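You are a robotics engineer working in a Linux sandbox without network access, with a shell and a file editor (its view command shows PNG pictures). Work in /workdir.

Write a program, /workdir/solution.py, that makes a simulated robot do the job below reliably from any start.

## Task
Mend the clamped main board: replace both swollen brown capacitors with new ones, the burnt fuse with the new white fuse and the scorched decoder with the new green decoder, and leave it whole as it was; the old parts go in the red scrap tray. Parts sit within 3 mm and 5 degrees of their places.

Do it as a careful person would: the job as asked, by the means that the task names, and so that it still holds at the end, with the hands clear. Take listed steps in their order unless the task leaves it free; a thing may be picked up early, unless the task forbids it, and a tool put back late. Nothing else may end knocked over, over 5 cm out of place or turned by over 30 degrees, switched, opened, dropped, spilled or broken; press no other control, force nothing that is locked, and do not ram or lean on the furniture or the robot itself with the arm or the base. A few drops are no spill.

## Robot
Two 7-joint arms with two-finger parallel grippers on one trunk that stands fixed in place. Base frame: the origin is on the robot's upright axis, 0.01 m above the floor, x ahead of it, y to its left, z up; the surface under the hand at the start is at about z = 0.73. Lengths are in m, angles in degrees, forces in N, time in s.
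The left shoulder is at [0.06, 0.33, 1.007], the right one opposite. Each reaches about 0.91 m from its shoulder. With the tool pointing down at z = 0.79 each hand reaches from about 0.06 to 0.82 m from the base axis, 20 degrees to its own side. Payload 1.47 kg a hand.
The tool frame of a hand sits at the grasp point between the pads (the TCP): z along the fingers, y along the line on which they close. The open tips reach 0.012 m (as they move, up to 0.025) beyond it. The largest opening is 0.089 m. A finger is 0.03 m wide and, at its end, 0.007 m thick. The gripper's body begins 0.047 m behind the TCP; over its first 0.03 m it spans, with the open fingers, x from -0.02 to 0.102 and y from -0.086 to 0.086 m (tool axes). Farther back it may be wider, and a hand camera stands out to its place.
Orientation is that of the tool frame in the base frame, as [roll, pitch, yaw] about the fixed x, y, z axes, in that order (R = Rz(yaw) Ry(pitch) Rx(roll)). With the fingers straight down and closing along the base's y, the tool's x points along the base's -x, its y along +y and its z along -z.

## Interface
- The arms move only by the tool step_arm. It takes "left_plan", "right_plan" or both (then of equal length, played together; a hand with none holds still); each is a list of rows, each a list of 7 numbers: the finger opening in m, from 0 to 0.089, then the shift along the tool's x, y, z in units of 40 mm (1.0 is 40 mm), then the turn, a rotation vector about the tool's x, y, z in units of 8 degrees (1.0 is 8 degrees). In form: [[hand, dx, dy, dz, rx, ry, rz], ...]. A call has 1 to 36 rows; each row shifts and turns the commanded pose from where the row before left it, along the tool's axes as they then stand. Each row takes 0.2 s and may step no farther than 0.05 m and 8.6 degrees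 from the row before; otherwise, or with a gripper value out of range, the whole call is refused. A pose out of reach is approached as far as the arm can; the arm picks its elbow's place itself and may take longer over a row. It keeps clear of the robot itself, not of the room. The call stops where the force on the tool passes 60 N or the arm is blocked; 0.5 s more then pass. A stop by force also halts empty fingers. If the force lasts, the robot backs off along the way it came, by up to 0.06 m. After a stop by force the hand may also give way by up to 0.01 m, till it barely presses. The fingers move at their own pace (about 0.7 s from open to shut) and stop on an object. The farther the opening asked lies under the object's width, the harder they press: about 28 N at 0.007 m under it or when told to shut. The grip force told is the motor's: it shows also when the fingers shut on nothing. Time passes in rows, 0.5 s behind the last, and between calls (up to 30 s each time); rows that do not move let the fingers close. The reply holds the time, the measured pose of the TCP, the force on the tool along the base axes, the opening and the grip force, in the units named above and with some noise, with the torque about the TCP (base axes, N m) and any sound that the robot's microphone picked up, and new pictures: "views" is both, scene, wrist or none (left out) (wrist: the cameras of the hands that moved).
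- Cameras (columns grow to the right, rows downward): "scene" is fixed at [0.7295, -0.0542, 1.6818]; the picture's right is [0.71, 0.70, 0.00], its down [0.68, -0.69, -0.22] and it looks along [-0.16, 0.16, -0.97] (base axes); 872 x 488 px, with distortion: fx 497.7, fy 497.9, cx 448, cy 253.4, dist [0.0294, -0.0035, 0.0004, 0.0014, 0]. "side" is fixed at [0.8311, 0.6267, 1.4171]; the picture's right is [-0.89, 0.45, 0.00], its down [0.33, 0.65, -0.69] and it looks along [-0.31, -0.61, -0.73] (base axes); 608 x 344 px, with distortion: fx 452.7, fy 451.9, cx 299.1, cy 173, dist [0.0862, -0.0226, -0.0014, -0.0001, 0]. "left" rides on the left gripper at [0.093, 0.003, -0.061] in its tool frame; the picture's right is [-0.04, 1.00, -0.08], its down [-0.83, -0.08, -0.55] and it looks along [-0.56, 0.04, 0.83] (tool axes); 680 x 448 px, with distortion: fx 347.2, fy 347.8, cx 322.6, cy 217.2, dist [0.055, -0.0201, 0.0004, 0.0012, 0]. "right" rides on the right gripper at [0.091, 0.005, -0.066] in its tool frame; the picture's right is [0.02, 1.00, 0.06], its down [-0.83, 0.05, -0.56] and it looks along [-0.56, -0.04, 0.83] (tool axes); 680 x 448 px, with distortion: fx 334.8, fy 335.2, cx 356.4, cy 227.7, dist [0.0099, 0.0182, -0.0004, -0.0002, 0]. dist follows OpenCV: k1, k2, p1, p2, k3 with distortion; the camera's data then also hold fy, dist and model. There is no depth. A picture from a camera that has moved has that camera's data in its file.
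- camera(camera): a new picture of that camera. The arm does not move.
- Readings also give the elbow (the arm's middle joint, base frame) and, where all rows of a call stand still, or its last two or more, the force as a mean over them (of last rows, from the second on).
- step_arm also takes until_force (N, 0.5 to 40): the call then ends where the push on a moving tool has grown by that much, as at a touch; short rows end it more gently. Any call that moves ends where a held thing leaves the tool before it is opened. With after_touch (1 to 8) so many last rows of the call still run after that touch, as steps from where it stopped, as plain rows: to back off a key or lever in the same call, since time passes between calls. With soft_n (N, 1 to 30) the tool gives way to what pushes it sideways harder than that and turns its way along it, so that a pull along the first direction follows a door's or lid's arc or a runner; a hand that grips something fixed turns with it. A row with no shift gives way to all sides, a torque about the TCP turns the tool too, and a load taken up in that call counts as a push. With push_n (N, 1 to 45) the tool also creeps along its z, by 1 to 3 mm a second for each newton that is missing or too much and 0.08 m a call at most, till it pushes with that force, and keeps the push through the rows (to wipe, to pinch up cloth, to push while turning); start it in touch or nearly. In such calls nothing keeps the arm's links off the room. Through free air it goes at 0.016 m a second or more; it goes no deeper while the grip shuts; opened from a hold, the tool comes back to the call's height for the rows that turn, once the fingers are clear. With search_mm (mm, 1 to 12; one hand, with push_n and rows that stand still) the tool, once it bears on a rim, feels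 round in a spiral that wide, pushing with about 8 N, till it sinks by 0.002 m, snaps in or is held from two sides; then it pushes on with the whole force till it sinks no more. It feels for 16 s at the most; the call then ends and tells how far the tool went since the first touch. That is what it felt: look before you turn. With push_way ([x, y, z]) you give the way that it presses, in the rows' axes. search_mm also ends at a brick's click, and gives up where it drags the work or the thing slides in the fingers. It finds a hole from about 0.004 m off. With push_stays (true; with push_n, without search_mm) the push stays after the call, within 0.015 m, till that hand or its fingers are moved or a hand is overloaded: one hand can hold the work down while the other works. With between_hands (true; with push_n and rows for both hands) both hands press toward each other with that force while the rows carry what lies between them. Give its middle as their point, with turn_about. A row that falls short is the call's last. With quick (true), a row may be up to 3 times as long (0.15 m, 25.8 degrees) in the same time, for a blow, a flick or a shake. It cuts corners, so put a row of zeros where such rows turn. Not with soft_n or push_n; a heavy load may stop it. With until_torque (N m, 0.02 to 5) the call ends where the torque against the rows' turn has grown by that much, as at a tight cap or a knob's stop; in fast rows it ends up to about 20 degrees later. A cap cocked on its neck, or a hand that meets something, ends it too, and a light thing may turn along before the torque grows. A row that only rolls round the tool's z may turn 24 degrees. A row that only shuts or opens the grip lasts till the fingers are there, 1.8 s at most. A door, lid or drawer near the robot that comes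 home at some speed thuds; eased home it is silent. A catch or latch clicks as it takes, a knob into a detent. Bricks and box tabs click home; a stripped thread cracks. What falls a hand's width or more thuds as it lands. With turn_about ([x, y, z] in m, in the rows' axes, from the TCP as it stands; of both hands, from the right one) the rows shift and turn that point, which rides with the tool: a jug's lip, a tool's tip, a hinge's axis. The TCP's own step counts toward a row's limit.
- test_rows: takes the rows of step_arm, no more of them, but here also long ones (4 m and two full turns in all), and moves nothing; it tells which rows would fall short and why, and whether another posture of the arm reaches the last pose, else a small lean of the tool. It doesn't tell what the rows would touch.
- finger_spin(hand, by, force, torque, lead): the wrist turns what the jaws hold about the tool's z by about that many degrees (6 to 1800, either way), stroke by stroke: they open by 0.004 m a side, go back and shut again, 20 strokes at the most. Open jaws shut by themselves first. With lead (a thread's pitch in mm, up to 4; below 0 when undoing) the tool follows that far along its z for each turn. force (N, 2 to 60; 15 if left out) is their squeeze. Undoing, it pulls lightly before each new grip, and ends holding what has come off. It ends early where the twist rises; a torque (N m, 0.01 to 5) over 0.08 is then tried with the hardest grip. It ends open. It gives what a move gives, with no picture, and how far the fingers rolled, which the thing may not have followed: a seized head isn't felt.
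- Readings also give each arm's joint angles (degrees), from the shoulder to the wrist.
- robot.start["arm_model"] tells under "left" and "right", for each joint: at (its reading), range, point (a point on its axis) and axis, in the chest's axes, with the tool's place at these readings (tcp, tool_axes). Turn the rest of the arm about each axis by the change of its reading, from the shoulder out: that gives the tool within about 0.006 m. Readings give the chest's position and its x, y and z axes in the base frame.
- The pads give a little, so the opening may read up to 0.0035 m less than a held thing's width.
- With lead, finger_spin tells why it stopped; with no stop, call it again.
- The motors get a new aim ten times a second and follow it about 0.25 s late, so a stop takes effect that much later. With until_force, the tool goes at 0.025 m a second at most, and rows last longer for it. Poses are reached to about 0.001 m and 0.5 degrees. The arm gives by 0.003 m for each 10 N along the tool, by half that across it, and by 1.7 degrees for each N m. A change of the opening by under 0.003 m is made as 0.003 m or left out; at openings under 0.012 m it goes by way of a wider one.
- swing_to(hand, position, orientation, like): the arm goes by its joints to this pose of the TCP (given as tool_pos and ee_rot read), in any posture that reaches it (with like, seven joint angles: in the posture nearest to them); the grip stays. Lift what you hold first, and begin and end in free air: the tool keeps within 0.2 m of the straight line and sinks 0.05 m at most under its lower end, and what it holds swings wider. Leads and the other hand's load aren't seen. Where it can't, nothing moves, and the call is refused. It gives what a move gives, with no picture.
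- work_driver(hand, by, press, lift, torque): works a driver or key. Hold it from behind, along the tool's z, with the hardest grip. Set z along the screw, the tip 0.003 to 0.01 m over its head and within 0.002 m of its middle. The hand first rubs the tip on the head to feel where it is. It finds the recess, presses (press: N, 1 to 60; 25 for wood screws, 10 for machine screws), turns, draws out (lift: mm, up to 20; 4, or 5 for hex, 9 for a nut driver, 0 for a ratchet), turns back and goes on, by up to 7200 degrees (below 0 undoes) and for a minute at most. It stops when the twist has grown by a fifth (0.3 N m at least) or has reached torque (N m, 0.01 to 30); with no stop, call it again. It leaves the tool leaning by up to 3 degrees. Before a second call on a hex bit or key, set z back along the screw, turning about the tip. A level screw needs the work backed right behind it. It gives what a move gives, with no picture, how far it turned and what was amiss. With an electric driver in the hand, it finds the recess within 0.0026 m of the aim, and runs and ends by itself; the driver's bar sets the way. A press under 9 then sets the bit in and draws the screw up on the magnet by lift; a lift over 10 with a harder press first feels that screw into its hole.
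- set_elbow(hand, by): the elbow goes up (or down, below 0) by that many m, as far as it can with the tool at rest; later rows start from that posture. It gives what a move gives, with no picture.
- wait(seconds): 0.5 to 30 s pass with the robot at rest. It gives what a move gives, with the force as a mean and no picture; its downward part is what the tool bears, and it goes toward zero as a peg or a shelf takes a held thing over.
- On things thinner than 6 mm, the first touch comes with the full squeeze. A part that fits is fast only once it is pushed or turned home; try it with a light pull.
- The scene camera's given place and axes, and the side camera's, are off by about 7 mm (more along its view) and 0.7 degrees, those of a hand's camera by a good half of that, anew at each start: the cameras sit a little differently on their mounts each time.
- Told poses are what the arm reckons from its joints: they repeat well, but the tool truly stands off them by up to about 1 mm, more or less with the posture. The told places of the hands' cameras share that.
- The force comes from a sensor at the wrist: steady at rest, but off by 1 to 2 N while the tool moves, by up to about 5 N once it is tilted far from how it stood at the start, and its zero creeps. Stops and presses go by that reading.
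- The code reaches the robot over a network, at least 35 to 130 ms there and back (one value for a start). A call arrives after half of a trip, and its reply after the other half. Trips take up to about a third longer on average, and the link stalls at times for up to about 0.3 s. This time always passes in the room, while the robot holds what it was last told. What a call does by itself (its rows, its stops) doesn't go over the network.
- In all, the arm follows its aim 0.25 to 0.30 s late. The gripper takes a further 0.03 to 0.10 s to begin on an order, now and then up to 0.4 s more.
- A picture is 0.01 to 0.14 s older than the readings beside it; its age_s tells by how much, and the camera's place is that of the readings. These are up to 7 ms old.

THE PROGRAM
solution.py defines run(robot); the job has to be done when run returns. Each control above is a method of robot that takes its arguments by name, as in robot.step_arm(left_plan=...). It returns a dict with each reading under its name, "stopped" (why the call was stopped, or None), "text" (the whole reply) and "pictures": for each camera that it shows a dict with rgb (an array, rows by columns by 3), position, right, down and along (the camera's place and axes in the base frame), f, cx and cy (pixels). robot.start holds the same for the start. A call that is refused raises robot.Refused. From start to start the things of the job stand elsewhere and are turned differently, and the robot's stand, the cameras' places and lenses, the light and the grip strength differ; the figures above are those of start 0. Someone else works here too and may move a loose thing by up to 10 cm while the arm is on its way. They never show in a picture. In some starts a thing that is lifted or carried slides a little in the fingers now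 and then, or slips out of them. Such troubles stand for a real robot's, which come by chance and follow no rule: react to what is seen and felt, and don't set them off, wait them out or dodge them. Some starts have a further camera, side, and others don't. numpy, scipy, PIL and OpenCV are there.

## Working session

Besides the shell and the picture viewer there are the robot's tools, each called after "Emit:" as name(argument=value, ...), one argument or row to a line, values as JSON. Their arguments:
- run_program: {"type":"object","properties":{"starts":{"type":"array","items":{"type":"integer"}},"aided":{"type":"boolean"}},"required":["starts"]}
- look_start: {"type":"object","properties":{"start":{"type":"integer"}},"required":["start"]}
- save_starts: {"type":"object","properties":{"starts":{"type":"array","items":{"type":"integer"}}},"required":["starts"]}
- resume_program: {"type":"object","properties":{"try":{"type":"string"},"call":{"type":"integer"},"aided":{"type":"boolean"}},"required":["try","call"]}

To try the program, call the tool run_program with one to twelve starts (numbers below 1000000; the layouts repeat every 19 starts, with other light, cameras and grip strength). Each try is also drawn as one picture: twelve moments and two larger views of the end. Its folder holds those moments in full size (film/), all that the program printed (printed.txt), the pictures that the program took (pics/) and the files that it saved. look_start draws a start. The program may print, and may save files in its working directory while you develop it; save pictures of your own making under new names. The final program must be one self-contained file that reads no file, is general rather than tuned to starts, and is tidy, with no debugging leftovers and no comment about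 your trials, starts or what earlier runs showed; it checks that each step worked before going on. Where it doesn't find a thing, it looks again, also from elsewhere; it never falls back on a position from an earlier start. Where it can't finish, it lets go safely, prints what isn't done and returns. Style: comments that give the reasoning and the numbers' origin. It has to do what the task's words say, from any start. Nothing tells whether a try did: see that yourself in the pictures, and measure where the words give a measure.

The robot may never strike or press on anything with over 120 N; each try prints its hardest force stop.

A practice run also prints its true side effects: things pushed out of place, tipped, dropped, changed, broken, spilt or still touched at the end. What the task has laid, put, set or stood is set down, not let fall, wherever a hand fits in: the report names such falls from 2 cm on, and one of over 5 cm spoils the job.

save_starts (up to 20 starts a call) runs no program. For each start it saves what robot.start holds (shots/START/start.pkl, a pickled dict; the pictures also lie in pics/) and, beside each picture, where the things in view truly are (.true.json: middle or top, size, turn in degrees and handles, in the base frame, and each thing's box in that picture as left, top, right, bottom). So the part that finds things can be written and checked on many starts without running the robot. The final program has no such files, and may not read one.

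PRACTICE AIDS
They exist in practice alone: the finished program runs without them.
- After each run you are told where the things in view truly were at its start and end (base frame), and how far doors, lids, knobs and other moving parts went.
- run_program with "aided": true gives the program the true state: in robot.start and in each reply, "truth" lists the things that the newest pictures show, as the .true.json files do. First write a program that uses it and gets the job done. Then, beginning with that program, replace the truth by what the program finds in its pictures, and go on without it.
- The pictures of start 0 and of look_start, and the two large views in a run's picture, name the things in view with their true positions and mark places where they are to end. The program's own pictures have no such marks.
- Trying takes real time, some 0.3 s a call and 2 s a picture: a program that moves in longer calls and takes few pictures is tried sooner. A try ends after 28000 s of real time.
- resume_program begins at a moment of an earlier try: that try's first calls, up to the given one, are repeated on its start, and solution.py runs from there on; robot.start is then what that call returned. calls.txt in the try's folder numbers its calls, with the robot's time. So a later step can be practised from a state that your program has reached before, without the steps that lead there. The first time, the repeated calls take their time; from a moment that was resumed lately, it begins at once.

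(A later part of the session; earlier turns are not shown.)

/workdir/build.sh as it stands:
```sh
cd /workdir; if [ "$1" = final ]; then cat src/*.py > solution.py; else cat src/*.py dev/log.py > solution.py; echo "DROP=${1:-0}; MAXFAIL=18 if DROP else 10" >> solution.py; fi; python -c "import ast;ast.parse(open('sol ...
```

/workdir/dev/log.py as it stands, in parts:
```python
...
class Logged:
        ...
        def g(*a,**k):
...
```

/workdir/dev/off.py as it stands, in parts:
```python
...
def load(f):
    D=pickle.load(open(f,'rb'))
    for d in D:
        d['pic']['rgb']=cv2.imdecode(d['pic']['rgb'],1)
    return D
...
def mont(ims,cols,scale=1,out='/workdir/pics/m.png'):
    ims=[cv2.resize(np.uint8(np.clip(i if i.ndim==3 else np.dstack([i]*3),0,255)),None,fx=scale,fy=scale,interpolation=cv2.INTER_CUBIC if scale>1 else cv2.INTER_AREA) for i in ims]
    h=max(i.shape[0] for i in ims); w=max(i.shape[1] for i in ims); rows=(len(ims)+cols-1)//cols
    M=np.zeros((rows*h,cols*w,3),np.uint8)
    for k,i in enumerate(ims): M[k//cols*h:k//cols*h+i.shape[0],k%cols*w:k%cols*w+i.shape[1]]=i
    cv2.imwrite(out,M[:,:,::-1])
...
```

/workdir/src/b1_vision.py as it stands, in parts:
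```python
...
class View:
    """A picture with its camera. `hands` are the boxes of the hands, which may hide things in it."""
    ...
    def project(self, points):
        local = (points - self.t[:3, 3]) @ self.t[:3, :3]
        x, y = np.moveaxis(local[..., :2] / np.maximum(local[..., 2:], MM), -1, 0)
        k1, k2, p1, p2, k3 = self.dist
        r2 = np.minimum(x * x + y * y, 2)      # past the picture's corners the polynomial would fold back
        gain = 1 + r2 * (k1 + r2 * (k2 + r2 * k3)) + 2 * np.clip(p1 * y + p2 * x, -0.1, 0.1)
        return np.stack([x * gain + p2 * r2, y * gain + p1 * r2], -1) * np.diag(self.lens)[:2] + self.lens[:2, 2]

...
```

```bash
cd /workdir; cp solution.py dev/final_033.py; ls runs/033_start133 | head; wc runs/033_start133/calls.txt; sed -n 330,340p runs/033_start133/calls.txt | cut -c1-300; cat runs/033_start133/printed.txt; cat dev/log.py
```

```text
calls.txt
film
film.png
pics
printed.txt
solution.py
  991  3964 20619 runs/033_start133/calls.txt
330 513.5 s camera
331 515.4 s step_arm
332 517.9 s swing_to
333 521.1 s swing_to
334 521.2 s camera
335 524.1 s step_arm
336 524.1 s camera
337 529.0 s step_arm
338 529.0 s camera
339 531.5 s step_arm
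340 534.4 s swing_to
Trouble: the new fuse has slipped away
Trouble: the new fuse did not snap home
Trouble: the left hand missed the new fuse
Trouble: no ground was felt under the new fuse
Trouble: no new fuse was found
Trouble: the right hand missed the new fuse
Trouble: no new fuse was found
Not done: fitting the new fuse


import pickle, time as _time, traceback as _tb
class Logged:
    def __init__(s,robot):
        s.r=robot; s.start=robot.start; s.Refused=robot.Refused; s.n=0; s.f=open('log.txt','w'); s.t0=_time.time(); s.rec=[]; s.truth={}
    def slim(s,r):
        r=dict(r); r['pictures']={c:dict(p,rgb=None) for c,p in (r.get('pictures') or {}).items()}; return r
    def state(s):
        j=s.job; b=j.bench; nm=lambda k:k and k.name
        return dict(arms=[dict(at=a.at,aim=a.aim,width=a.width,grip=a.grip,joints=a.joints,load=nm(a.load),held=a.held,level=getattr(a,'level',None),eye_correction=a.eye_correction) for a in j.arms],
            bench=dict(board=b.board.copy(),k=b.k,mat=b.mat,tray=b.tray,tray_size=b.tray_size),loose=[(nm(e[0]),*e[1:]) for e in b.loose],holds=[nm(x.holds) for x in b.seats])
    def note(s,*a): print('#',*a,file=s.f); s.f.flush()
    def __getattr__(s,name):
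        def call(**k):
            try: r=getattr(s.r,name)(**k)
            except s.Refused as e: s.note('REFUSED',name,e); s.note(k); raise
            s.n+=1
            if name=='camera': s.rec.append((s.n,s.state()))
            h=k.get('hand') or ('left' if 'left_plan' in k else 'right')
            if 'time' in r and h+'_tool_pos' in r:
                o=' '.join('%s=%s'%(a[:6],b) for a,b in k.items() if a not in('left_plan','right_plan','position','orientation','like','hand','push_way'))
                st=(r['stopped'] or '').replace('the force on the tool changed by as much as was asked','TOUCH').split('; the commanded')[0]
                print(s.n,r['time'],name[:2],h[0].upper(),len(k.get(h+'_plan',[])),o,np.array(r[h+'_tool_pos'])*1000,'F',np.array(r[h+'_force']),'w',round(r[h+'_grip_width']*1000,1),*([np.int32(r[h+'_joint angles'])] if name=='swing_to' else []),st,r.get('heard') or '',file=s.f)
                if 'approached' in r['text']: s.note('SHORT',r['text'].split('arm can:')[1].split('\n')[0][:200],np.int32(r[h+'_joint angles']))
            else: print(s.n,name,k.get('camera') or r['text'],file=s.f)
            s.f.flush(); s.last=r
            return r
        return call
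def _show(v):
    if isinstance(v,np.ndarray) and v.shape==(4,4): return 'T(%s %s)'%(v[:3,3]*1000,Rotation.from_matrix(v[:3,:3]).as_euler('xyz',degrees=True).round())
    if isinstance(v,np.ndarray): return str(v*(1000 if v.shape==(3,) else 1)) if v.size<13 else '.'
    if isinstance(v,(tuple,list)): return '('+' '.join(_show(a) for a in v)+')' if len(v)<9 else '.'
    if isinstance(v,(float,np.floating)): return '%.3g'%v
    if isinstance(v,Grip): return 'Grip(%s %.1f c%.1f)'%(_show(v.t),v.width*1000,v.cost)
    if isinstance(v,Seat): return 'seat:'+v.new.name.split()[-1]
    return getattr(v,'name',None) or (str(v) if isinstance(v,(int,bool,str,np.bool_,type(None))) else '.')
_run=run
def run(robot):
    import warnings; warnings.simplefilter('ignore')
    np.set_printoptions(precision=1,suppress=True,linewidth=220,formatter={'float':lambda v:'%.1f'%v,'int':str})
    if 'STATE' in globals():
        for n in('left','right'): robot.start['pictures'][n]=robot.camera(camera=n)['pictures'][n]
        robot.start.update({k:v for k,v in robot.wait(seconds=.5).items() if k!='pictures'}); robot.start['arm_model']=STATE[0]
    L=Logged(robot); G=globals()
    def wrap(f,name,args=True):
        def g(*a,**k):
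            t0=_time.process_time()
            if name in('remove','uncover','fit_new','scrap','set_aside','hand_over','inspect','set_in','press_home','let_go','pick_up','survey','drag'): L.note('>>',name,_show(a[1:]))
            try: r=f(*a,**k)
            except Failed as e:
                if not hasattr(e,'told'): e.told=1; L.note('FAILED in',name,e); L.fails=L.__dict__.get('fails',0)+1
                if L.fails>MAXFAIL: raise RuntimeError('too many failures')
                raise
            if name=='fit': L.note('  fit',[f.name for f in _tb.extract_stack(limit=8) if f.name not in('refine','g')][-1],r[0],'%.2f'%r[1])
            elif name in('measure_offered',): L.note(name,_show(a[1].held))
            elif name=='sight': L.note(name,'held',_show(a[1].held),'off',_show(inverse(a[0].bench.seated(a[2]))@a[1].at@a[1].held))
            elif name in('register','calibrate','survey'): L.note(name,_show(a[0].bench.board),'%.4f'%a[0].bench.k,*([_show(a[0].bench.mat),_show(a[0].bench.tray)] if name=='survey' else []))
            elif r is not None or name=='examine': L.note(name,'->',_show(r),'%.1fs'%(_time.process_time()-t0))
            return r
        return g
    G['fit']=wrap(G['fit'],'fit')
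    for c,names in((Repair,'remove uncover fit_new scrap set_aside hand_over inspect set_in press_home let_go pick_up survey calibrate register examine examine_cover plan_pull put_down choose_grip measure_offered sight found_in'),(Bench,'spot_loose spot_fallen')):
        for n in names.split():
            if hasattr(c,n): setattr(c,n,wrap(getattr(c,n),n))
    _i=Repair.__init__
    def init(self,r): _i(self,r); L.job=self
    Repair.__init__=init
    _s=Arm.settle
    def settle(self,t,*a,**k): _s(self,t,*a,**k); L.note('settle',(self.at[:3,3]-t[:3,3])*1000,turn_between(t,self.at))
    Arm.settle=settle
    _p=Arm.press
    def press(self,f):
        if f>=27: L.note('lag',(self.aim-self.at)[:3,3]*1000)
        _p(self,f)
    Arm.press=press
    if DROP>=100:
        rng=np.random.default_rng(int(abs(robot.start['left_tool_pos'][0])*1e4)+DROP); done=set(); _m=Arm.move
        def move(self,*ts,**kw):
            k=self.load
            if k and k not in done and kw.get('step') in(.008,.01):
                done.add(k); h=rng.uniform(.012,.045); _m(self,*ts[:-1],shift((h-HOVER)*Z)@ts[-1],**kw); self.load=None
                L.note('DROP',k.name,'%.0f'%(h*1000)); self.set_grip(self.width+.006); _m(self,shift(.03*Z)@self.aim)
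                self.set_grip(0); self.load=k; _m(self,self.aim)
            return _m(self,*ts,**kw)
        Arm.move=move
    elif DROP:
        rng=np.random.default_rng(int(abs(robot.start['left_tool_pos'][0])*1e4)+DROP); left={}; _w=Arm.swing
        def swing(self,target,joints,halvings=3):
            k=self.load
            if k:
                left[k]=left.get(k,rng.integers(1,4 if k in(CAPACITOR,DECODER) else 3 if k is not FUSE else 2))-1
                if left[k]==0:
                    q=self.joints+(joints-self.joints)*rng.uniform(.05,.9); _w(self,self.forward(q)[0],q); self.load=None; self.grip=min(self.width+.012,OPEN)
                    L.note('DROP',k.name,_show(self.at))
                    self.move(shift(unit(target[:3,3]-self.aim[:3,3])*[.04,.04,0])@self.aim@nudge([0,0,0,*rng.normal(0,10,3)]),step=.012,loaded=True)
                    self.set_grip(0); self.load=k; self.move(self.aim)
            _w(self,target,joints,halvings)
        Arm.swing=swing
    try: _run(L)
    except Exception: L.note(_tb.format_exc()); print(_tb.format_exc()[-400:])
    finally:
        L.note('END real %.0f s cpu %.0f'%(_time.time()-L.t0,_time.process_time()))
        with open('rec.pkl','wb') as f: pickle.dump((L.slim(robot.start),dict(L.rec),[p and np.float16(p.image) for p in(L.job.bench.board_print,L.job.bench.cover_print)]),f)
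```

View /workdir/runs/033_start133/film.png

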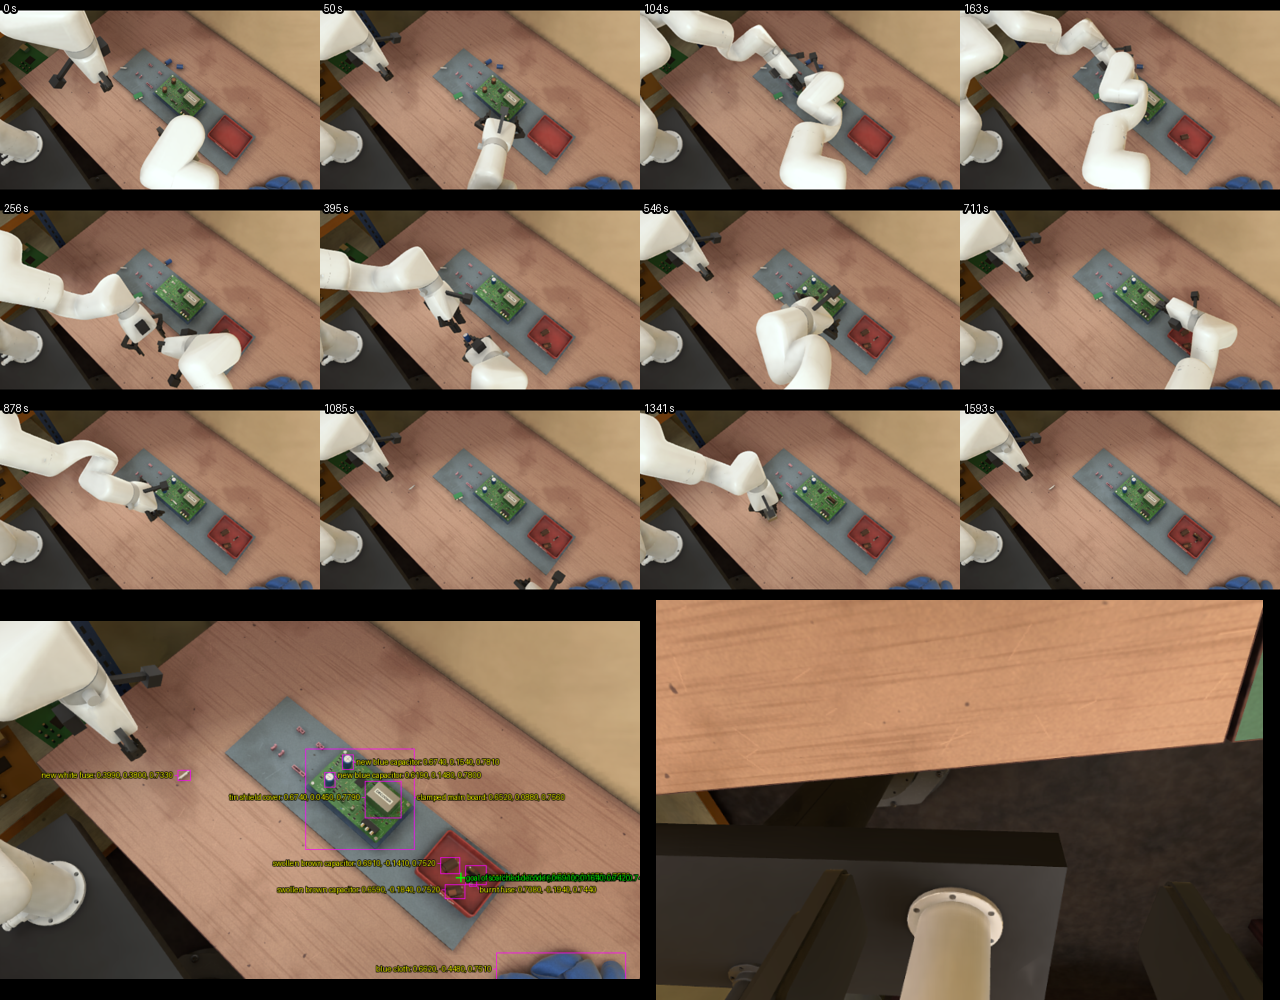

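```bash
cd /workdir && sh build.sh && python - <<'EOF'
import glob,json,numpy as np
R='runs/033_start133/'
cams=[(int(l.split()[0]),l.split()[1]) for l in open(R+'calls.txt') if 'camera' in l]
fs=[f for f in sorted(glob.glob(R+'pics/*.png'),key=lambda f:int(f.split('/')[-1].split('_')[0])) if not f.split('/')[-1].startswith('000')]
print(len(cams),len(fs))
for (n,t),f in zip(cams,fs):
    if 590<float(t)<1260:
        p=json.load(open(f[:-3]+'json')); pos=np.array(p['position']); al=np.array(p['along']); g=pos+al*(0.75-pos[2])/al[2]
        print(n,t,f.split('/')[-1][:-4],np.int32(pos*1000),np.int32(g[:2]*1000),end=' | ')
EOF
```

```text
185 185
374 591.2 420_left [624  65 951] [629  33] | 379 601.5 425_left [625  65 921] [628  38] | 380 601.6 426_right [457  61 900] [584 106] | 408 641.8 456_left [624  64 904] [626  42] | 409 641.9 457_right [457  61 901] [584 106] | 411 645.2 459_left [622  64 917] [624  41] | 412 645.3 460_right [457  61 901] [584 106] | 436 677.8 485_left [623  54 907] [628  37] | 437 677.9 486_right [457  61 901] [584 106] | 448 697.8 497_left [573 143 937] [603 105] | 451 703.0 500_left [654  91 947] [580  83] | 456 712.8 506_right [756 -53 866] [586 125] | 464 724.2 514_left [623  66 951] [628  33] | 477 743.3 527_left [625  65 951] [629  32] | 483 756.5 534_left [624  65 921] [628  37] | 484 756.6 535_right [480  66 884] [547 106] | 505 778.5 556_left [627  29 895] [626  47] | 506 778.6 557_right [480  66 884] [547 106] | 541 828.1 593_right [755 -53 866] [587 124] | 549 839.1 602_left [623  67 951] [628  34] | 562 863.1 615_right [ 730 -126  938] [ 728 -115] | 564 864.8 617_right [ 730 -119  939] [ 728 -108] | 567 870.7 620_right [ 577  -15 1111] [619   6] | 571 878.4 625_left [580  97 962] [592  93] | 573 879.8 627_left [597 174 961] [609 171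] | 575 886.9 629_left [ 462   54 1011] [437  72] | 579 891.6 633_left [625 204 816] [ 587 -117] | 593 916.3 647_left [ 461   54 1011] [438  72] | 600 929.8 655_left [ 462   53 1011] [437  73] | 608 946.7 663_right [ 577  -16 1112] [621   5] | 610 951.0 665_right [ 540 -252  974] [ 502 -245] | 614 957.6 669_left [564 348 941] [541 349] | 616 960.6 671_left [ 612  267 1107] [669 269] | 618 964.4 673_left [672 171 976] [685 170] | 620 966.5 675_left [668 243 937] [679 243] | 625 976.8 681_right [ 592 -371  930] [ 595 -360] | 627 978.9 683_right [ 567 -293  939] [ 568 -282] | 630 984.9 686_right [ 627 -115 1111] [670 -94] | 633 991.1 689_right [ 737 -172  938] [ 736 -160] | 635 994.5 691_right [ 695 -303  938] [ 698 -291] | 637 998.9 693_right [ 743 -237  938] [ 744 -225] | 639 1001.3 695_right [ 732 -157  938] [ 732 -144] | 643 1009.0 699_right [ 653 -260  938] [ 654 -248] | 645 1010.9 701_right [ 627 -281  939] [ 629 -269] | 649 1019.5 705_left [ 422  135 1107] [480 139] | 653 1028.5 710_right [ 714 -251  939] [ 715 -239] | 655 1031.8 712_right [ 729 -101  939] [727 -89] | 657 1035.0 714_right [ 729 -125  938] [ 728 -113] | 659 1037.5 716_right [ 729 -120  939] [ 728 -108] | 662 1043.3 719_right [ 697  115 1112] [740 137] | 665 1048.9 722_right [ 737 -180  938] [ 736 -168] | 667 1051.5 724_right [ 695 -305  939] [ 697 -292] | 669 1055.5 726_right [ 734 -160  938] [ 734 -148] | 671 1058.8 728_right [ 709 -313  939] [ 711 -301] | 673 1063.1 730_right [ 739 -246  939] [ 740 -234] | 677 1067.3 734_right [726 -81 939] [725 -70] | 682 1076.3 739_right [ 732 -125  939] [ 730 -113] | 685 1080.7 742_right [ 577  -16 1111] [620   7] | 687 1085.2 745_right [ 541 -249  974] [ 503 -242] | 690 1090.5 748_left [557 351 941] [534 351] | 692 1093.2 750_left [ 613  266 1107] [670 268] | 696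 1101.0 754_right [ 740 -245  938] [ 740 -233] | 698 1104.2 756_right [ 728 -101  938] [725 -89] | 701 1110.7 759_right [ 627 -115 1111] [670 -93] | 704 1116.2 762_right [ 743 -238  939] [ 745 -225] | 706 1118.8 764_right [726 -95 938] [724 -83] | 708 1122.5 766_right [ 737 -179  938] [ 737 -166] | 710 1124.4 768_right [ 749 -213  938] [ 750 -201] | 714 1132.8 772_left [ 422  136 1107] [480 138] | 718 1141.5 776_right [ 735 -246  938] [ 736 -234] | 720 1144.8 779_right [728 -98 939] [726 -86] | 723 1157.2 782_right [ 493  -63 1011] [449 -72] | 727 1162.9 786_right [ 847 -192  885] [ 798 -160] | 741 1184.5 800_right [ 730 -179  939] [ 730 -167] | 743 1187.5 802_right [725 -98 938] [724 -87] | 747 1194.7 806_right [ 608 -263  939] [ 609 -251] | 749 1196.8 808_right [ 586 -286  939] [ 588 -274] | 752 1202.8 811_right [ 578  -16 1110] [621   5] | 754 1207.4 814_right [ 543 -249  974] [ 505 -241] | 757 1212.6 817_left [557 351 941] [534 351] | 759 1215.2 819_left [ 612  266 1107] [670 268] | 763 1223.1 823_right [ 675 -257  939] [ 676 -245] | 765 1225.4 825_right [ 635 -238  979] [ 635 -223] | 767 1229.2 827_right [ 737 -242  938] [ 736 -230] | 770 1233.6 830_right [ 628 -115 1112] [670 -93] | 773 1239.2 833_right [ 744 -237  939] [ 744 -225] | 775 1241.9 835_right [726 -86 939] [724 -75] | 777 1245.8 837_right [ 737 -175  938] [ 736 -163] | 779 1248.4 839_right [ 695 -304  938] [ 698 -293] | 783 1256.8 843_left [ 422  135 1107] [481 139] | 
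```

Emit:
run_program(
  starts=[133,137],
)

```text
start 133: the program ran to its end; ended at 1172 s after 764 calls; force stops 0; side effects: none; picture: runs/034_start133/film.png
truly, at the start (base frame, m): clamped main board middle [0.653, 0.088, 0.756], turned -84.0 degrees; new blue capacitor middle [0.732, 0.256, 0.74], turned 85.0 degrees; new blue capacitor middle [0.761, 0.203, 0.74], turned -45.0 degrees; new white fuse middle [0.562, 0.364, 0.741], turned 135.0 degrees; new green decoder middle [0.526, 0.212, 0.741], turned 167.0 degrees; tin shield cover middle [0.675, 0.045, 0.779], turned -84.0 degrees; swollen brown capacitor middle [0.62, 0.148, 0.78], turned -84.0 degrees; swollen brown capacitor middle [0.675, 0.154, 0.78], turned -84.0 degrees; burnt fuse middle [0.617, 0.086, 0.771], turned -84.0 degrees; red scrap tray top [0.691, -0.164, 0.742], turned -83.0 degrees; red scrap tray middle [0.691, -0.164, 0.751], turned -83.0 degrees; slate work mat middle [0.638, 0.065, 0.739], turned -83.0 degrees
truly, at the end (base frame, m): clamped main board middle [0.651, 0.088, 0.756], turned -84.0 degrees; new blue capacitor middle [0.618, 0.148, 0.781], turned -84.0 degrees; new blue capacitor middle [0.673, 0.153, 0.78], turned -84.0 degrees; new white fuse middle [0.615, 0.086, 0.771], turned 96.0 degrees; new green decoder middle [0.673, 0.044, 0.777], turned -85.0 degrees; tin shield cover middle [0.673, 0.044, 0.779], turned -84.0 degrees; swollen brown capacitor middle [0.656, -0.129, 0.752], turned -114.0 degrees; swollen brown capacitor middle [0.716, -0.178, 0.752], turned -126.0 degrees; burnt fuse middle [0.678, -0.188, 0.745], turned -164.0 degrees; scorched decoder middle [0.717, -0.131, 0.745], turned -84.0 degrees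; red scrap tray top [0.691, -0.164, 0.742], turned -83.0 degrees; blue cloth middle [0.662, -0.448, 0.751], its own corners [[0.796, -0.481, 0.731], [0.743, -0.411, 0.731], [0.591, -0.392, 0.731], [0.541, -0.543, 0.752]], 28% lying open
Trouble: the new fuse has slipped away
The board is mended.

start 137: the program ran to its end; ended at 967 s after 662 calls; force stops 0; side effects: none; picture: runs/034_start137/film.png
truly, at the start (base frame, m): clamped main board middle [0.617, -0.026, 0.768], turned -92.0 degrees; new blue capacitor middle [0.74, -0.036, 0.753], turned 89.0 degrees; new blue capacitor middle [0.771, 0.204, 0.753], turned 173.0 degrees; new white fuse middle [0.547, 0.236, 0.753], turned -108.0 degrees; new green decoder middle [0.516, -0.032, 0.754], turned 20.0 degrees; tin shield cover middle [0.633, -0.074, 0.792], turned -92.0 degrees; swollen brown capacitor middle [0.593, 0.039, 0.793], turned -92.0 degrees; swollen brown capacitor middle [0.649, 0.036, 0.793], turned -92.0 degrees; burnt fuse middle [0.58, -0.023, 0.784], turned -92.0 degrees; red scrap tray top [0.645, -0.255, 0.754], turned -89.0 degrees; red scrap tray middle [0.645, -0.255, 0.763], turned -89.0 degrees; slate work mat middle [0.616, -0.017, 0.751], turned -89.0 degrees
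truly, at the end (base frame, m): clamped main board middle [0.617, -0.026, 0.768], turned -92.0 degrees; new blue capacitor middle [0.649, 0.037, 0.793], turned -92.0 degrees; new blue capacitor middle [0.592, 0.039, 0.793], turned -92.0 degrees; new white fuse middle [0.58, -0.022, 0.784], turned -92.0 degrees; new green decoder middle [0.632, -0.073, 0.79], turned -92.0 degrees; tin shield cover middle [0.632, -0.073, 0.792], turned -92.0 degrees; swollen brown capacitor middle [0.637, -0.283, 0.764], turned 65.0 degrees; swollen brown capacitor middle [0.625, -0.241, 0.764], turned -128.0 degrees; burnt fuse middle [0.662, -0.227, 0.757], turned -152.0 degrees; scorched decoder middle [0.68, -0.252, 0.757], turned -92.0 degrees; red scrap tray top [0.645, -0.255, 0.754], turned -89.0 degrees; blue cloth middle [0.602, -0.528, 0.763], its own corners [[0.733, -0.574, 0.743], [0.687, -0.5, 0.743], [0.537, -0.467, 0.743], [0.473, -0.611, 0.764]], 28% lying open; red scrap tray middle [0.645, -0.255, 0.763], turned -89.0 degrees
The board is mended.
```

```bash
cd /workdir && grep -n ">> fit_new\|FAILED\|>> set_in\|>> uncover" runs/034_start133/log.txt; A=$(grep -n ">> set_in (left seat:fuse\|>> set_in (right seat:fuse" runs/034_start133/log.txt | head -1 | cut -d: -f1); B=$(grep -n ">> uncover" runs/034_start133/log.txt | head -1 | cut -d: -f1); ./ls2 034_start133 $A $B | grep -v "settle\| st . 12 " | sed -E 's/stopped in row [0-9]+ \((left|right) hand\): //' | cut -c1-110 | head -150
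```

```text
172:# >> fit_new (seat:capacitor)
261:# >> set_in (left seat:capacitor)
307:# >> fit_new (seat:capacitor)
410:# >> set_in (left seat:capacitor)
502:# >> fit_new (seat:fuse)
633:# >> set_in (left seat:fuse)
1002:# FAILED in set_in the new fuse has slipped away
1010:# >> fit_new (seat:fuse)
1054:# >> set_in (left seat:fuse)
1156:# >> uncover (seat:cover)
1262:# >> fit_new (seat:decoder)
1334:# >> set_in (right seat:decoder)
1377:# >> fit_new (seat:cover)
1399:# >> set_in (left seat:cover)
>> set_in (left seat:fuse)
387 L 3 [551.8 373.8 854.5] F [0.4 -0.6 0.1] w 5.7 
388 sw L 0 [616.2 93 854.3] F [0.2 -0.4 -0.3] w 5.7 [13 27 0 106 56 46 -112] 
389 L 2 [616.1 94.1 840.2] F [0.2 -0.5 -0.1] w 5.7 
637:390 camera left
391 L 14 [615.9 93.4 809.3] F [0.3 -0.5 -0.1] w 5.7 
392 L 12 [615.2 92.4 809.9] F [0.4 -0.4 -0.2] w 5.7 
393 L 12 [615.4 93.2 809.4] F [0.3 -0.4 0] w 5.7 
394 R 1 [350 -380.1 970.4] F [0.2 0.6 0.1] w 88.8 
395 sw R 0 [473.7 55.5 855.7] F [0.1 0.4 -0.6] w 88.8 [62 30 0 109 -73 68 150] 
396 R 4 [473.6 55.6 785.6] F [0.2 0.9 -0.5] w 88.8 
647:397 camera left
648:398 camera right
sight held T([-6.3 -0.6 20.2] [179 38 178]) off T([2.5 0.4 19.7] [0 2 -179])
399 L 12 [615.3 95.3 799.8] F [0.5 0.2 0.2] w 5.7 
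400 L 12 [615.3 95 800.7] F [1.1 -0.4 -0.1] w 5.7 
401 L 7 until_=3 [615.3 95.9 797.4] F [0.4 0.8 0.3] w 5.7 TOUCH 
402 L 1 [615.5 95.9 797.4] F [-0.9 2.2 1.8] w 5.7 
403 L 1 [615.4 95.9 797.4] F [-0.3 2.4 4.3] w 5.7 
404 L 13 [615.1 95.8 797.4] F [0 2.3 4.2] w 5.7 
405 L 1 [615.1 95.8 797.4] F [1 1.5 5.1] w 5.7 
406 L 1 [615.1 95.8 797.4] F [-0.8 2.2 8.6] w 5.7 
407 L 1 [614.9 95.8 797.4] F [0.7 1.9 10.6] w 5.7 
408 L 1 [614.9 95.8 797.4] F [-0.3 2.4 12.3] w 5.7 
409 L 1 [614.9 95.9 797.4] F [-2 3 15.7] w 5.7 
410 L 13 [614.9 95.8 797.3] F [-2.1 3 15.8] w 5.7 
411 L 1 [614.8 95.8 797.3] F [0.1 2.7 16.2] w 5.7 
412 L 1 [614.8 95.8 797.3] F [0.3 2.1 18.6] w 5.7 
413 L 1 [614.8 95.8 797.2] F [-0.4 2.2 20.2] w 5.7 
414 L 1 [614.6 95.3 796.5] F [0.4 1.1 21.3] w 5.7 
415 L 1 [614.6 95.1 796.2] F [1.6 0.5 21.6] w 5.7 
416 L 13 [614.5 93.8 794.6] F [1.7 -0.3 20.8] w 5.7 
417 L 1 [614.5 93.8 794.6] F [1.7 -1.4 22.2] w 5.7 
418 L 1 [614.6 93.6 794.4] F [-0.7 -1.5 25.3] w 5.7 
419 L 1 [615.5 93.3 794.4] F [-2.9 2.3 6.2] w 5.7 
420 L 1 [615.1 93.3 794.4] F [1.2 -1.1 1.3] w 5.7 
700:421 camera left
701:422 camera right
sight held T([-6.3 -0.5 21.7] [180 38 179]) off T([2.5 -0.1 3] [0 0 179])
423 L 4 [615.1 94.5 805.9] F [0.4 -0.5 -0.4] w 5.7 
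735:424 camera left
736:425 camera right
sight held T([-11 -0.5 18.1] [-180 39 180]) off T([-4.6 0.2 14.5] [0 0 178])
426 L 12 [615.9 90.6 800.2] F [0.7 -0.2 0.1] w 5.7 
427 L 12 [615.8 90.3 800.6] F [0.8 -0.3 0.1] w 5.7 
428 L 12 [615.9 89.9 800.9] F [0.8 -0.2 -0.1] w 5.7 
429 L 12 [615.7 90.6 801.5] F [2.7 0.6 -0.1] w 5.7 
430 L 7 until_=3 [615.7 90.1 798.3] F [1.7 -0.1 0.9] w 5.7 TOUCH 
431 L 1 [615.5 90.1 798.3] F [3.3 -0.5 1.1] w 5.7 
432 L 1 [615.5 90.1 798.3] F [2 0.3 4.3] w 5.7 
433 L 13 [615.5 90.1 798.2] F [2.2 0.2 4.4] w 5.7 
434 L 1 [615.4 90.1 798.2] F [1.4 1.5 6.4] w 5.7 
435 L 1 [615.3 90.4 797.4] F [2.5 1 6.8] w 5.7 
436 L 1 [615.5 90.3 796.3] F [3.5 1.4 7.7] w 5.7 
437 L 1 [615.4 90.3 796.2] F [2.6 1.7 9.4] w 5.7 
438 L 1 [615.4 90.3 796.2] F [0.8 2.2 13] w 5.7 
439 L 13 [615.4 90.3 796.2] F [0.8 2.2 13] w 5.7 
440 L 1 [615.3 90.3 796.2] F [2.6 1.6 13.4] w 5.7 
441 L 1 [615.3 90.3 796] F [0.9 2.4 16.8] w 5.7 
442 L 1 [615.2 90.3 795] F [1.9 1.4 17.1] w 5.7 
443 L 1 [615.3 90.4 794.5] F [1.4 1.6 18.5] w 5.7 
444 L 1 [615.2 90.4 794.5] F [2.5 1.3 20] w 5.7 
445 L 1 [615.2 90.4 794.3] F [0.7 2 23.2] w 5.7 
446 L 1 [615.2 90.4 794.2] F [1.7 1.2 24.3] w 5.7 
447 L 1 [615.1 90.5 794.2] F [0.7 2.3 27.4] w 5.7 
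448 L 1 [615.7 90.2 794.3] F [-2.4 4.9 8.6] w 5.7 
449 L 1 [615.6 90.2 794.4] F [3.7 0.9 0.3] w 5.7 
790:450 camera left
791:451 camera right
sight held T([-10.4 -0.6 16.4] [179 39 178]) off T([-0.9 0.5 4.8] [-1 -1 -178])
452 L 4 [613.8 88.4 807] F [0.5 -0.5 -0.2] w 5.7 
825:453 camera left
826:454 camera right
sight held T([-8.8 -0.6 15.9] [179 39 179]) off T([1.7 -1.6 18.9] [0 0 -179])
455 L 12 [615.5 89.3 798.4] F [5 -1.6 -0.1] w 5.7 
456 L 12 [615.6 89.8 798.4] F [2.6 0.4 0.1] w 5.7 
457 L 7 until_=3 [615.8 89.3 795.4] F [1.6 -0.1 0.3] w 5.7 TOUCH 
458 L 1 [615.5 89.5 795.4] F [4.6 -1.5 1.7] w 5.7 
459 L 1 [615.5 89.8 795] F [3.7 -1.1 3.1] w 5.7 
460 L 13 [615.4 89.8 794.9] F [2.6 0.4 4.1] w 5.7 
461 L 1 [615.5 89.6 794.7] F [3.6 -0.5 5] w 5.7 
462 L 1 [615.4 89.9 794.5] F [4 -0.9 7.4] w 5.7 
463 L 1 [615.4 89.8 794.5] F [1 0.4 10.2] w 5.7 
464 L 1 [615.4 89.9 794.4] F [1.1 0.2 12.7] w 5.7 
465 L 1 [615.3 89.9 794.4] F [2.1 -0.6 13.6] w 5.7 
466 L 13 [615.2 90 794.3] F [3.3 -0.1 13.3] w 5.7 
467 L 1 [615.3 90 794.2] F [0.5 0.1 16.9] w 5.7 
468 L 1 [615.2 90.1 794.2] F [2.6 -0.1 17.4] w 5.7 
469 L 1 [615.2 90.1 794.2] F [0.8 0.8 20.8] w 5.7 
470 L 1 [615.1 90.5 794.3] F [0.7 0.4 23.2] w 5.7 
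471 L 1 [615.1 90.6 794.2] F [0.8 1.2 24.9] w 5.7 
472 L 13 [615 90.8 794.1] F [0.9 1 24.7] w 5.7 
473 L 1 [615 90.8 794.1] F [0.1 2.2 28] w 5.7 
474 L 1 [615.5 90.5 794.3] F [-1.1 3.2 5.9] w 5.7 
475 L 1 [615.5 90.5 794.4] F [1.3 1.2 2.5] w 5.7 
476 L 1 [615.5 90.5 794.4] F [3.1 0.6 0.6] w 5.7 
878:477 camera left
879:478 camera right
sight held T([-9.3 -0.6 14.9] [179 37 178]) off T([-1 0.6 6.5] [0 2 -179])
479 L 4 [614.1 89.5 806.5] F [0.3 -0.5 -0.1] w 5.7 
913:480 camera left
914:481 camera right
sight held T([-9.8 -0.6 15.4] [179 35 178]) off T([-0.4 -0.9 17.9] [0 4 -180])
482 L 12 [615.5 87.4 799.1] F [3.6 0 0.7] w 5.7 
483 L 12 [615.4 87.7 798.8] F [4.1 -0.3 0.3] w 5.7 
484 L 12 [615.4 87.3 798.6] F [4 -0.4 0.1] w 5.7 
485 L 12 [615.3 87.4 798.9] F [4.5 -0.6 0.8] w 5.7 
486 L 7 until_=3 [615.6 87.7 796.4] F [2.8 0.1 0.6] w 5.7 TOUCH 
487 L 1 [615.3 87.7 796.4] F [6.7 -0.7 1.4] w 5.7 
488 L 1 [615.3 87.7 796.3] F [5.9 -0.3 2.9] w 5.7 
489 L 13 [615.2 88.3 795.5] F [4.6 1.3 3.6] w 5.7 
490 L 1 [615.1 88.4 795.5] F [5.6 0.6 4.4] w 5.7 
491 L 1 [615.1 88.4 795.4] F [4.8 1.7 7.3] w 5.7 
492 L 1 [615 88.4 795.3] F [5.8 0.8 8.1] w 5.7 
493 L 1 [615 88.5 795.3] F [4 1.7 11.5] w 5.7 
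494 L 1 [614.9 88.5 795.2] F [4 2.4 13.2] w 5.7 
495 L 13 [614.8 89.4 795.1] F [4.1 2.4 13.1] w 5.7 
496 L 1 [614.7 89.4 795.1] F [3.9 3.3 14.7] w 5.7 
497 L 1 [614.7 89.4 795] F [2.2 4.1 17.8] w 5.7 
498 L 1 [614.6 89.5 795] F [3.2 4.1 20.2] w 5.7 
499 L 1 [614.6 89.5 794.9] F [2.3 4.5 21.9] w 5.7 
500 L 1 [614.5 89.5 794.9] F [3.4 4.5 23.9] w 5.7 
501 L 13 [614.5 89.5 794.9] F [1.5 5.9 25] w 5.7 
502 L 1 [614.5 89.5 794.8] F [2.5 5 25.9] w 5.7 
503 L 1 [614.9 89.3 795] F [1.8 3.9 8.1] w 5.7 
504 L 1 [615 89.3 795.1] F [4.5 0.7 2.7] w 5.7 
967:505 camera left
968:506 camera right
sight held T([-9.5 -0.7 16.4] [178 35 177]) off T([-0.4 0.8 5.8] [0 0 -179])
507 L 4 [612.9 87.3 806.6] F [0.4 -0.3 0.5] w 0 
FAILED in set_in the fuse has slipped away
>> let_go ()
508 L 4 [612.8 87.3 806.5] F [0.4 -0.3 0.8] w 0 the held thing left the tool 
509 R 4 [473.1 55.2 805.5] F [0.6 0.6 -0.8] w 88.8 
510 L 3 [613.2 87.4 854.3] F [0 -0.2 0] w 0 
511 sw L 0 [349.8 380.2 969.8] F [0.1 -0.6 0.1] w 0 [-9 -35 0 148 0 67 -9] 
512 R 3 [472.9 55.8 855.5] F [0.1 0.6 -1.1] w 88.8 
513 sw R 0 [350.1 -380.3 969.5] F [0.6 0.8 -0.3] w 88.8 [-9 -35 0 148 0 67 -9] 
>> fit_(seat:fuse)
514 L 1 [350.2 379.9 969.8] F [-0.1 -0.5 -0.1] w 88.8 
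515 sw L 0 [558 153.3 844.8] F [0.2 -0.5 0.2] w 88.8 [11 12 4 132 94 25 -124] 
516 L 2 [558.1 153.6 825.7] F [0 -0.5 0.5] w 88.8 
1014:517 camera left
518 L 2 [557.6 153.8 845.1] F [0.1 -0.6 0.3] w 88.8 
519 sw L 0 [576.1 75.5 865.9] F [-0.1 -0.6 0.2] w 88.8 [27 20 0 109 -8 41 39] 
1017:520 camera left
fit found_in [-1.2 -0.9 3.7 -2.5 -0.3 -6.4] 1.00
fit found_in [-1.2 -0.9 0.8 -2.3 -0.2 -6.4] 1.00
fit found_in [-1.2 -0.9 -2.2 -2.5 -0.2 -6.4] 1.00
found_in -> True 1.3s
```

```bash
cd /workdir/dev && cat > v2.py <<'EOF'
# v2.py RUN ZOOM R COLS x,y,z pics... : crops round a point from a run without logs
from off import *
import json
R=sorted(glob.glob('/workdir/runs/'+sys.argv[1]+'*'))[0]; S,r,cols=float(sys.argv[2]),int(sys.argv[3]),int(sys.argv[4]); c=np.array(sys.argv[5].split(','),float)/1000; ims=[]
for n in sys.argv[6:]:
    f=glob.glob(R+'/pics/%s_*.png'%n)[0]; p=json.load(open(f[:-3]+'json')); p['rgb']=cv2.imread(f)[:,:,::-1]; v=View(p); u=v.project(c)
    im=cv2.warpAffine(np.ascontiguousarray(p['rgb']),np.array([[S,0,-(u[0]-r)*S],[0,S,-(u[1]-r)*S]]),(int(2*r*S),)*2,flags=cv2.INTER_CUBIC); cv2.putText(im,n,(3,14),0,.5,(255,255,0),1); ims.append(im)
mont(ims,cols)
EOF
python v2.py 033_start133 2.2 60 5 617,86,771 425 426 456 457 459 460 485 486 497 500 534 535 556 557 602
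```

```text
(no output)
```

View /workdir/pics/m.png

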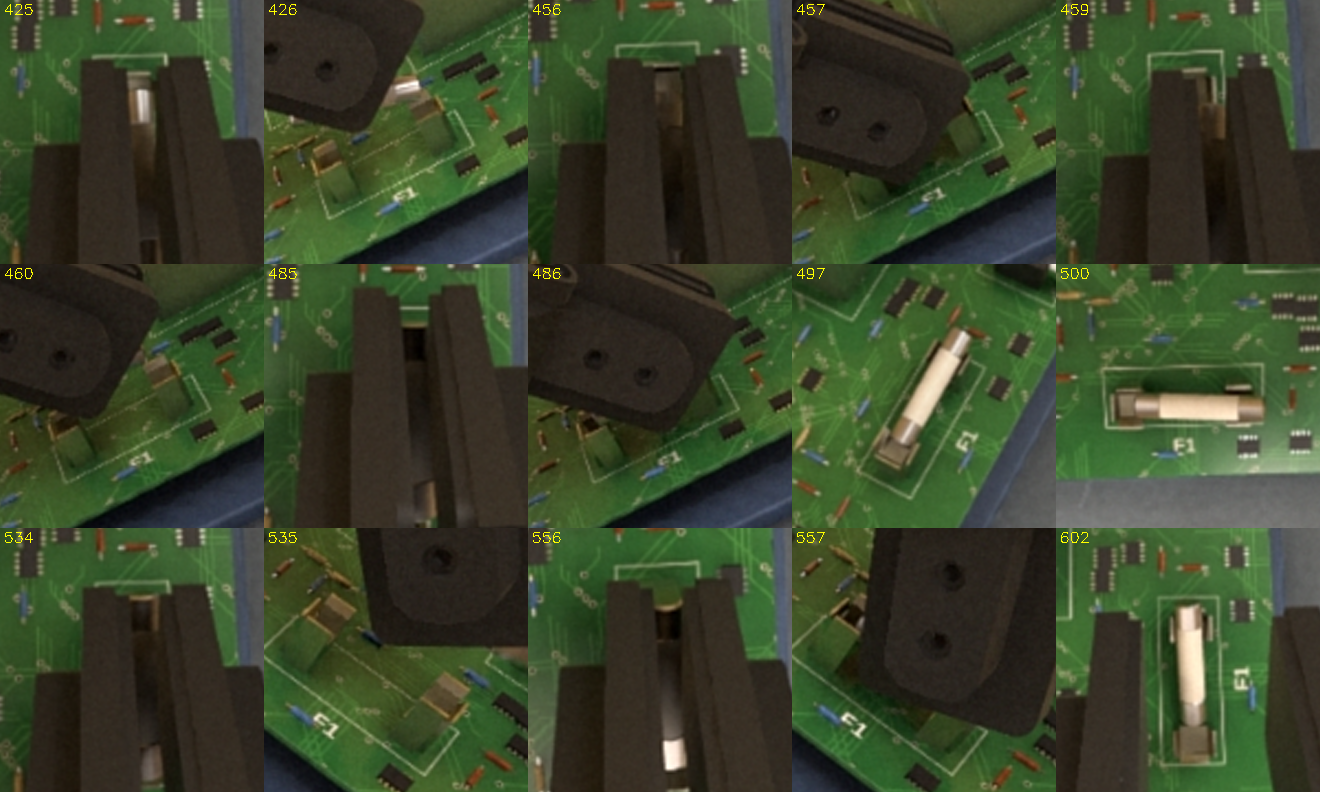

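```bash
cd /workdir && sed -n 502,660p runs/034_start133/log.txt | grep -v "fit measure_loose\|fit register\|^# register" | sed -E 's/stopped in row [0-9]+ \((left|right) hand\): //' | cut -c1-150; sed -n 502,633p runs/034_start133/log.txt | grep "fit measure_loose" | awk '{printf "%s ",$NF}'; cat dev/ins.py
```

```text
# >> fit_new (seat:fuse)
# found_in -> False 0.0s
350 531.0 st L 1  [350.3 380.5 969.7] F [0.1 -0.4 -0.4] w 88.8  
351 533.5 sw R 0  [350.1 -380.5 969.4] F [-0.3 0.1 -0.1] w 20.1 [-9 -35 0 148 0 67 -9]  
352 535.8 sw L 0  [634.0 173.3 869.7] F [0.4 -0.6 0.1] w 88.8 [15 17 0 128 -3 0 3]  
353 camera left
# spot_loose -> ((0.464 new fuse T([720.8 157.4 739.7] [0.0 0.0 110.0]))) 0.8s
354 538.0 st L 3  [628.9 240.7 829.9] F [0.1 -0.9 -0.1] w 88.8  
355 camera left
# examine -> None 3.6s
356 543.0 st L 5  [642.5 118.0 870.0] F [0.3 -0.7 -0.2] w 88.8  
357 camera left
# spot_loose -> () 0.8s
# examine -> None 0.9s
358 545.3 st R 1  [350.4 -380.0 969.9] F [0.0 0.6 -0.3] w 88.8  
359 548.3 sw L 0  [350.2 379.8 970.2] F [0.1 -0.4 -0.4] w 88.8 [-9 -35 0 148 0 67 -9]  
360 550.6 sw R 0  [703.8 -203.6 843.9] F [0.3 0.8 -0.2] w 88.8 [11 29 0 114 7 2 -8]  
361 551.8 st R 2  [703.8 -203.8 838.4] F [0.1 0.5 -0.8] w 88.8  
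362 camera right
# spot_loose -> ((0.555 new fuse T([758.6 -107.6 739.7] [0.0 0.0 90.0])) (0.408 new fuse T([765.6 -225.6 739.7] [0.0 0.0 50.0]))) 0.8s
363 554.9 st R 4  [659.7 -312.4 838.3] F [0.0 0.6 -0.2] w 88.8  
364 camera right
# examine -> None 3.4s
365 559.2 st R 2  [658.6 -313.1 844.1] F [-0.1 0.4 -0.5] w 88.8  
366 561.7 sw R 0  [551.8 -20.5 1008.2] F [0.2 0.3 -0.8] w 88.8 [34 1 2 120 -45 32 70]  
367 camera right
# spot_fallen -> (T([534.7 -232.3 732.0] [0.0 0.0 30.0])) 0.7s
368 565.4 sw R 0  [489.4 -264.0 882.5] F [0.7 0.3 -0.2] w 88.8 [9 -10 0 153 4 13 -7]  
369 camera right
# spot_loose -> () 0.8s
# examine -> None 1.0s
370 568.3 sw R 0  [350.0 -379.8 970.6] F [0.6 0.6 -0.4] w 88.8 [-9 -35 0 148 0 67 -9]  
371 570.3 sw L 0  [585.9 261.6 996.4] F [0.2 -0.7 0.2] w 88.8 [6 -9 0 139 -22 11 26]  
372 camera left
# spot_loose -> ((1.43 new decoder T([525.5 215.3 740.7] [90.0 0.0 170.0])) (1.41 new fuse T([559.1 366.5 739.7] [0.0 0.0 130.0])) (0.407 new fuse T([
373 574.2 sw L 0  [495.3 354.7 883.1] F [0.3 -0.8 -0.1] w 88.8 [-2 -10 0 153 -2 13 2]  
374 camera left
# spot_loose -> ((1.29 new fuse T([561.1 364.5 739.7] [0.0 0.0 130.0]))) 0.8s
375 576.7 st L 4  [559.1 294.6 830.3] F [0.3 -0.8 0.0] w 88.8  
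376 camera left
#   fit examine [0.0 0.4 0.0 0.0 0.0 1.5] 0.69
# examine -> T([561.9 364.0 742.8] [1.0 18.0 133.0]) 1.5s
# choose_grip -> (left Grip(T([552.8 373.6 766.1] [180.0 -58.0 -47.0]) 5.7 c2.4) 0.014) 0.0s
# >> pick_up (new fuse T([561.9 364.0 742.8] [1.0 18.0 133.0]) left Grip(T([552.8 373.6 766.1] [180.0 -58.0 -47.0]) 5.7 c2.4) 0.014)
377 578.7 st L 1  [558.9 295.1 830.6] F [0.3 -0.7 0.0] w 20.1  
378 579.9 st L 2  [558.2 295.1 854.8] F [0.3 -0.5 0.1] w 20.1  
379 583.6 sw L 0  [552.9 374.3 852.3] F [0.3 -0.4 0.0] w 20.1 [-23 12 1 135 87 52 -141]  
380 584.8 st L 3  [553.0 373.8 811.4] F [0.6 -0.5 0.3] w 20.1  
381 camera left
#   fit pick_up [0.0 -0.2 -0.4 -0.0 0.0 1.4] 0.86
382 587.0 st L 2 until_=4 [552.9 373.3 774.9] F [0.2 -0.6 0.2] w 20.1  
383 590.0 st L 12  [552.6 373.4 775.1] F [0.5 -0.6 0.1] w 20.1  
# settle [0.0 0.2 -0.2] [-0.0 0.3 -0.1]
384 591.8 st L 6 until_=3 [552.7 373.3 763.7] F [0.8 -0.4 0.6] w 20.1  
385 593.1 st L 1  [552.7 373.3 763.7] F [0.5 -0.5 0.1] w 5.7  
386 594.7 st L 5  [552.2 373.4 808.0] F [0.6 -0.6 0.0] w 5.7  
# >> set_in (left seat:fuse)
387 596.1 st L 3  [551.8 373.8 854.5] F [0.4 -0.6 0.1] w 5.7  
388 597.7 sw L 0  [616.2 93.0 854.3] F [0.2 -0.4 -0.3] w 5.7 [13 27 0 106 56 46 -112]  
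389 598.8 st L 2  [616.1 94.1 840.2] F [0.2 -0.5 -0.1] w 5.7  
390 camera left
391 602.6 st L 14  [615.9 93.4 809.3] F [0.3 -0.5 -0.1] w 5.7  
392 605.6 st L 12  [615.2 92.4 809.9] F [0.4 -0.4 -0.2] w 5.7  
393 608.6 st L 12  [615.4 93.2 809.4] F [0.3 -0.4 0.0] w 5.7  
# settle [0.1 0.3 -0.4] [-0.3 -0.1 0.2]
394 609.4 st R 1  [350.0 -380.1 970.4] F [0.2 0.6 0.1] w 88.8  
395 613.7 sw R 0  [473.7 55.5 855.7] F [0.1 0.4 -0.6] w 88.8 [62 30 0 109 -73 68 150]  
396 615.1 st R 4  [473.6 55.6 785.6] F [0.2 0.9 -0.5] w 88.8  
397 camera left
398 camera right
#   fit measure_held [-1.9 -0.3 1.6 -0.2 4.4 0.2 -0.0 0.0 -0.0] 0.58
#   fit measure_held [-1.7 -0.3 1.5 -0.1 4.8 0.1 -0.0 0.0 -0.0] 0.57
#   fit measure_held [-0.8 -0.2 3.5 0.9 -2.4 -0.6 -0.0 0.0 -0.0] 0.62
#   fit measure_held [-1.6 -0.3 4.4 -0.2 3.7 0.2 -0.0 0.0 -0.0] 0.59
#   fit measure_held [0.5 -0.3 1.5 0.4 3.1 -0.3 -0.0 0.0 0.0] 0.63
#   fit measure_held [0.6 -0.1 4.5 0.9 -0.3 -0.5 -0.0 0.0 -0.0] 0.71
#   fit measure_held [-1.6 -0.3 2.9 -0.2 -0.8 0.2 -0.0 0.0 -0.0] 0.58
#   fit measure_held [-2.0 -0.3 3.4 -0.3 -0.8 0.2 -0.0 0.0 -0.0] 0.60
#   fit measure_held [0.5 -0.3 2.0 -0.3 6.3 0.2 -0.0 0.0 0.0] 0.62
0.12 0.43 0.14 0.05 0.45 0.12 0.21 0.21 0.10 0.03 0.19 0.12 0.19 0.09 0.19 0.30 0.11 0.37 0.05 0.09 0.47 0.05 0.15 0.15 0.12 0.04 0.23 0.16 0.23 0.10 0.07 0.21 0.24 0.28 0.13 0.09 0.35 0.43 0.06 0.06 0.27 0.10 0.21 0.17 0.25 0.10 0.42 0.08 0.47 0.27 0.45 0.10 0.40 0.42 0.05 0.05 0.33 0.18 0.32 0.27 0.06 0.18 0.31 0.39 0.71 0.79 0.70 0.03 0.79 0.71 0.40 0.40 0.89 import sys,glob,re
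import numpy as np
num=lambda s:np.array(re.findall(r'-?\d+\.?\d*',s),float)
for d in sorted(glob.glob('/workdir/runs/'+sys.argv[1]+'*')):
    print('==',d.split('/')[-1]); o=None
    for i,l in enumerate(open(d+'/log.txt'),1):
        if '>> set_in' in l: o=[str(i),l.split('(')[1][0].upper(),l.split(':')[1][:3]]; z0=None; P=None; sup=[]
        elif o is None: continue
        elif '>> press_home' in l: o.append('|top')
        elif '>>' in l or 'END' in l: print(*o); o=None
        elif 'FAILED' in l: o.append('FAIL')
        elif 'fit ' in l: sup.append(l.split()[-1][1:3] if l.split()[-1]<'1' else '1')
        elif '# sight' in l:
            v=num(l); z0=P[2]-v[8]; o.append('\n   <%s h%.1f,%.1f r%d,%d off %.1f,%.1f,%.1f r%d,%d,%d>'%(' '.join(sup[-3:]),v[0],v[2],v[3]%360-180,v[4],*v[6:])); sup=[]
        elif l[0]!='#' and ' st '+o[1] in l:
            P=num(l.split('[')[1].split(']')[0]); F=num(l.split('F [')[1].split(']')[0])
            if z0 is not None and('TOUCH' in l or abs(F[2])>2.5 or 'snap' in l): o.append('%s%.1f@%d%s'%('T'*('TOUCH' in l),P[2]-z0,F[2],'SNAP'*('snap' in l)))
        elif 'snap' in l and 'FAILED' not in l: o.append('snap!')
```

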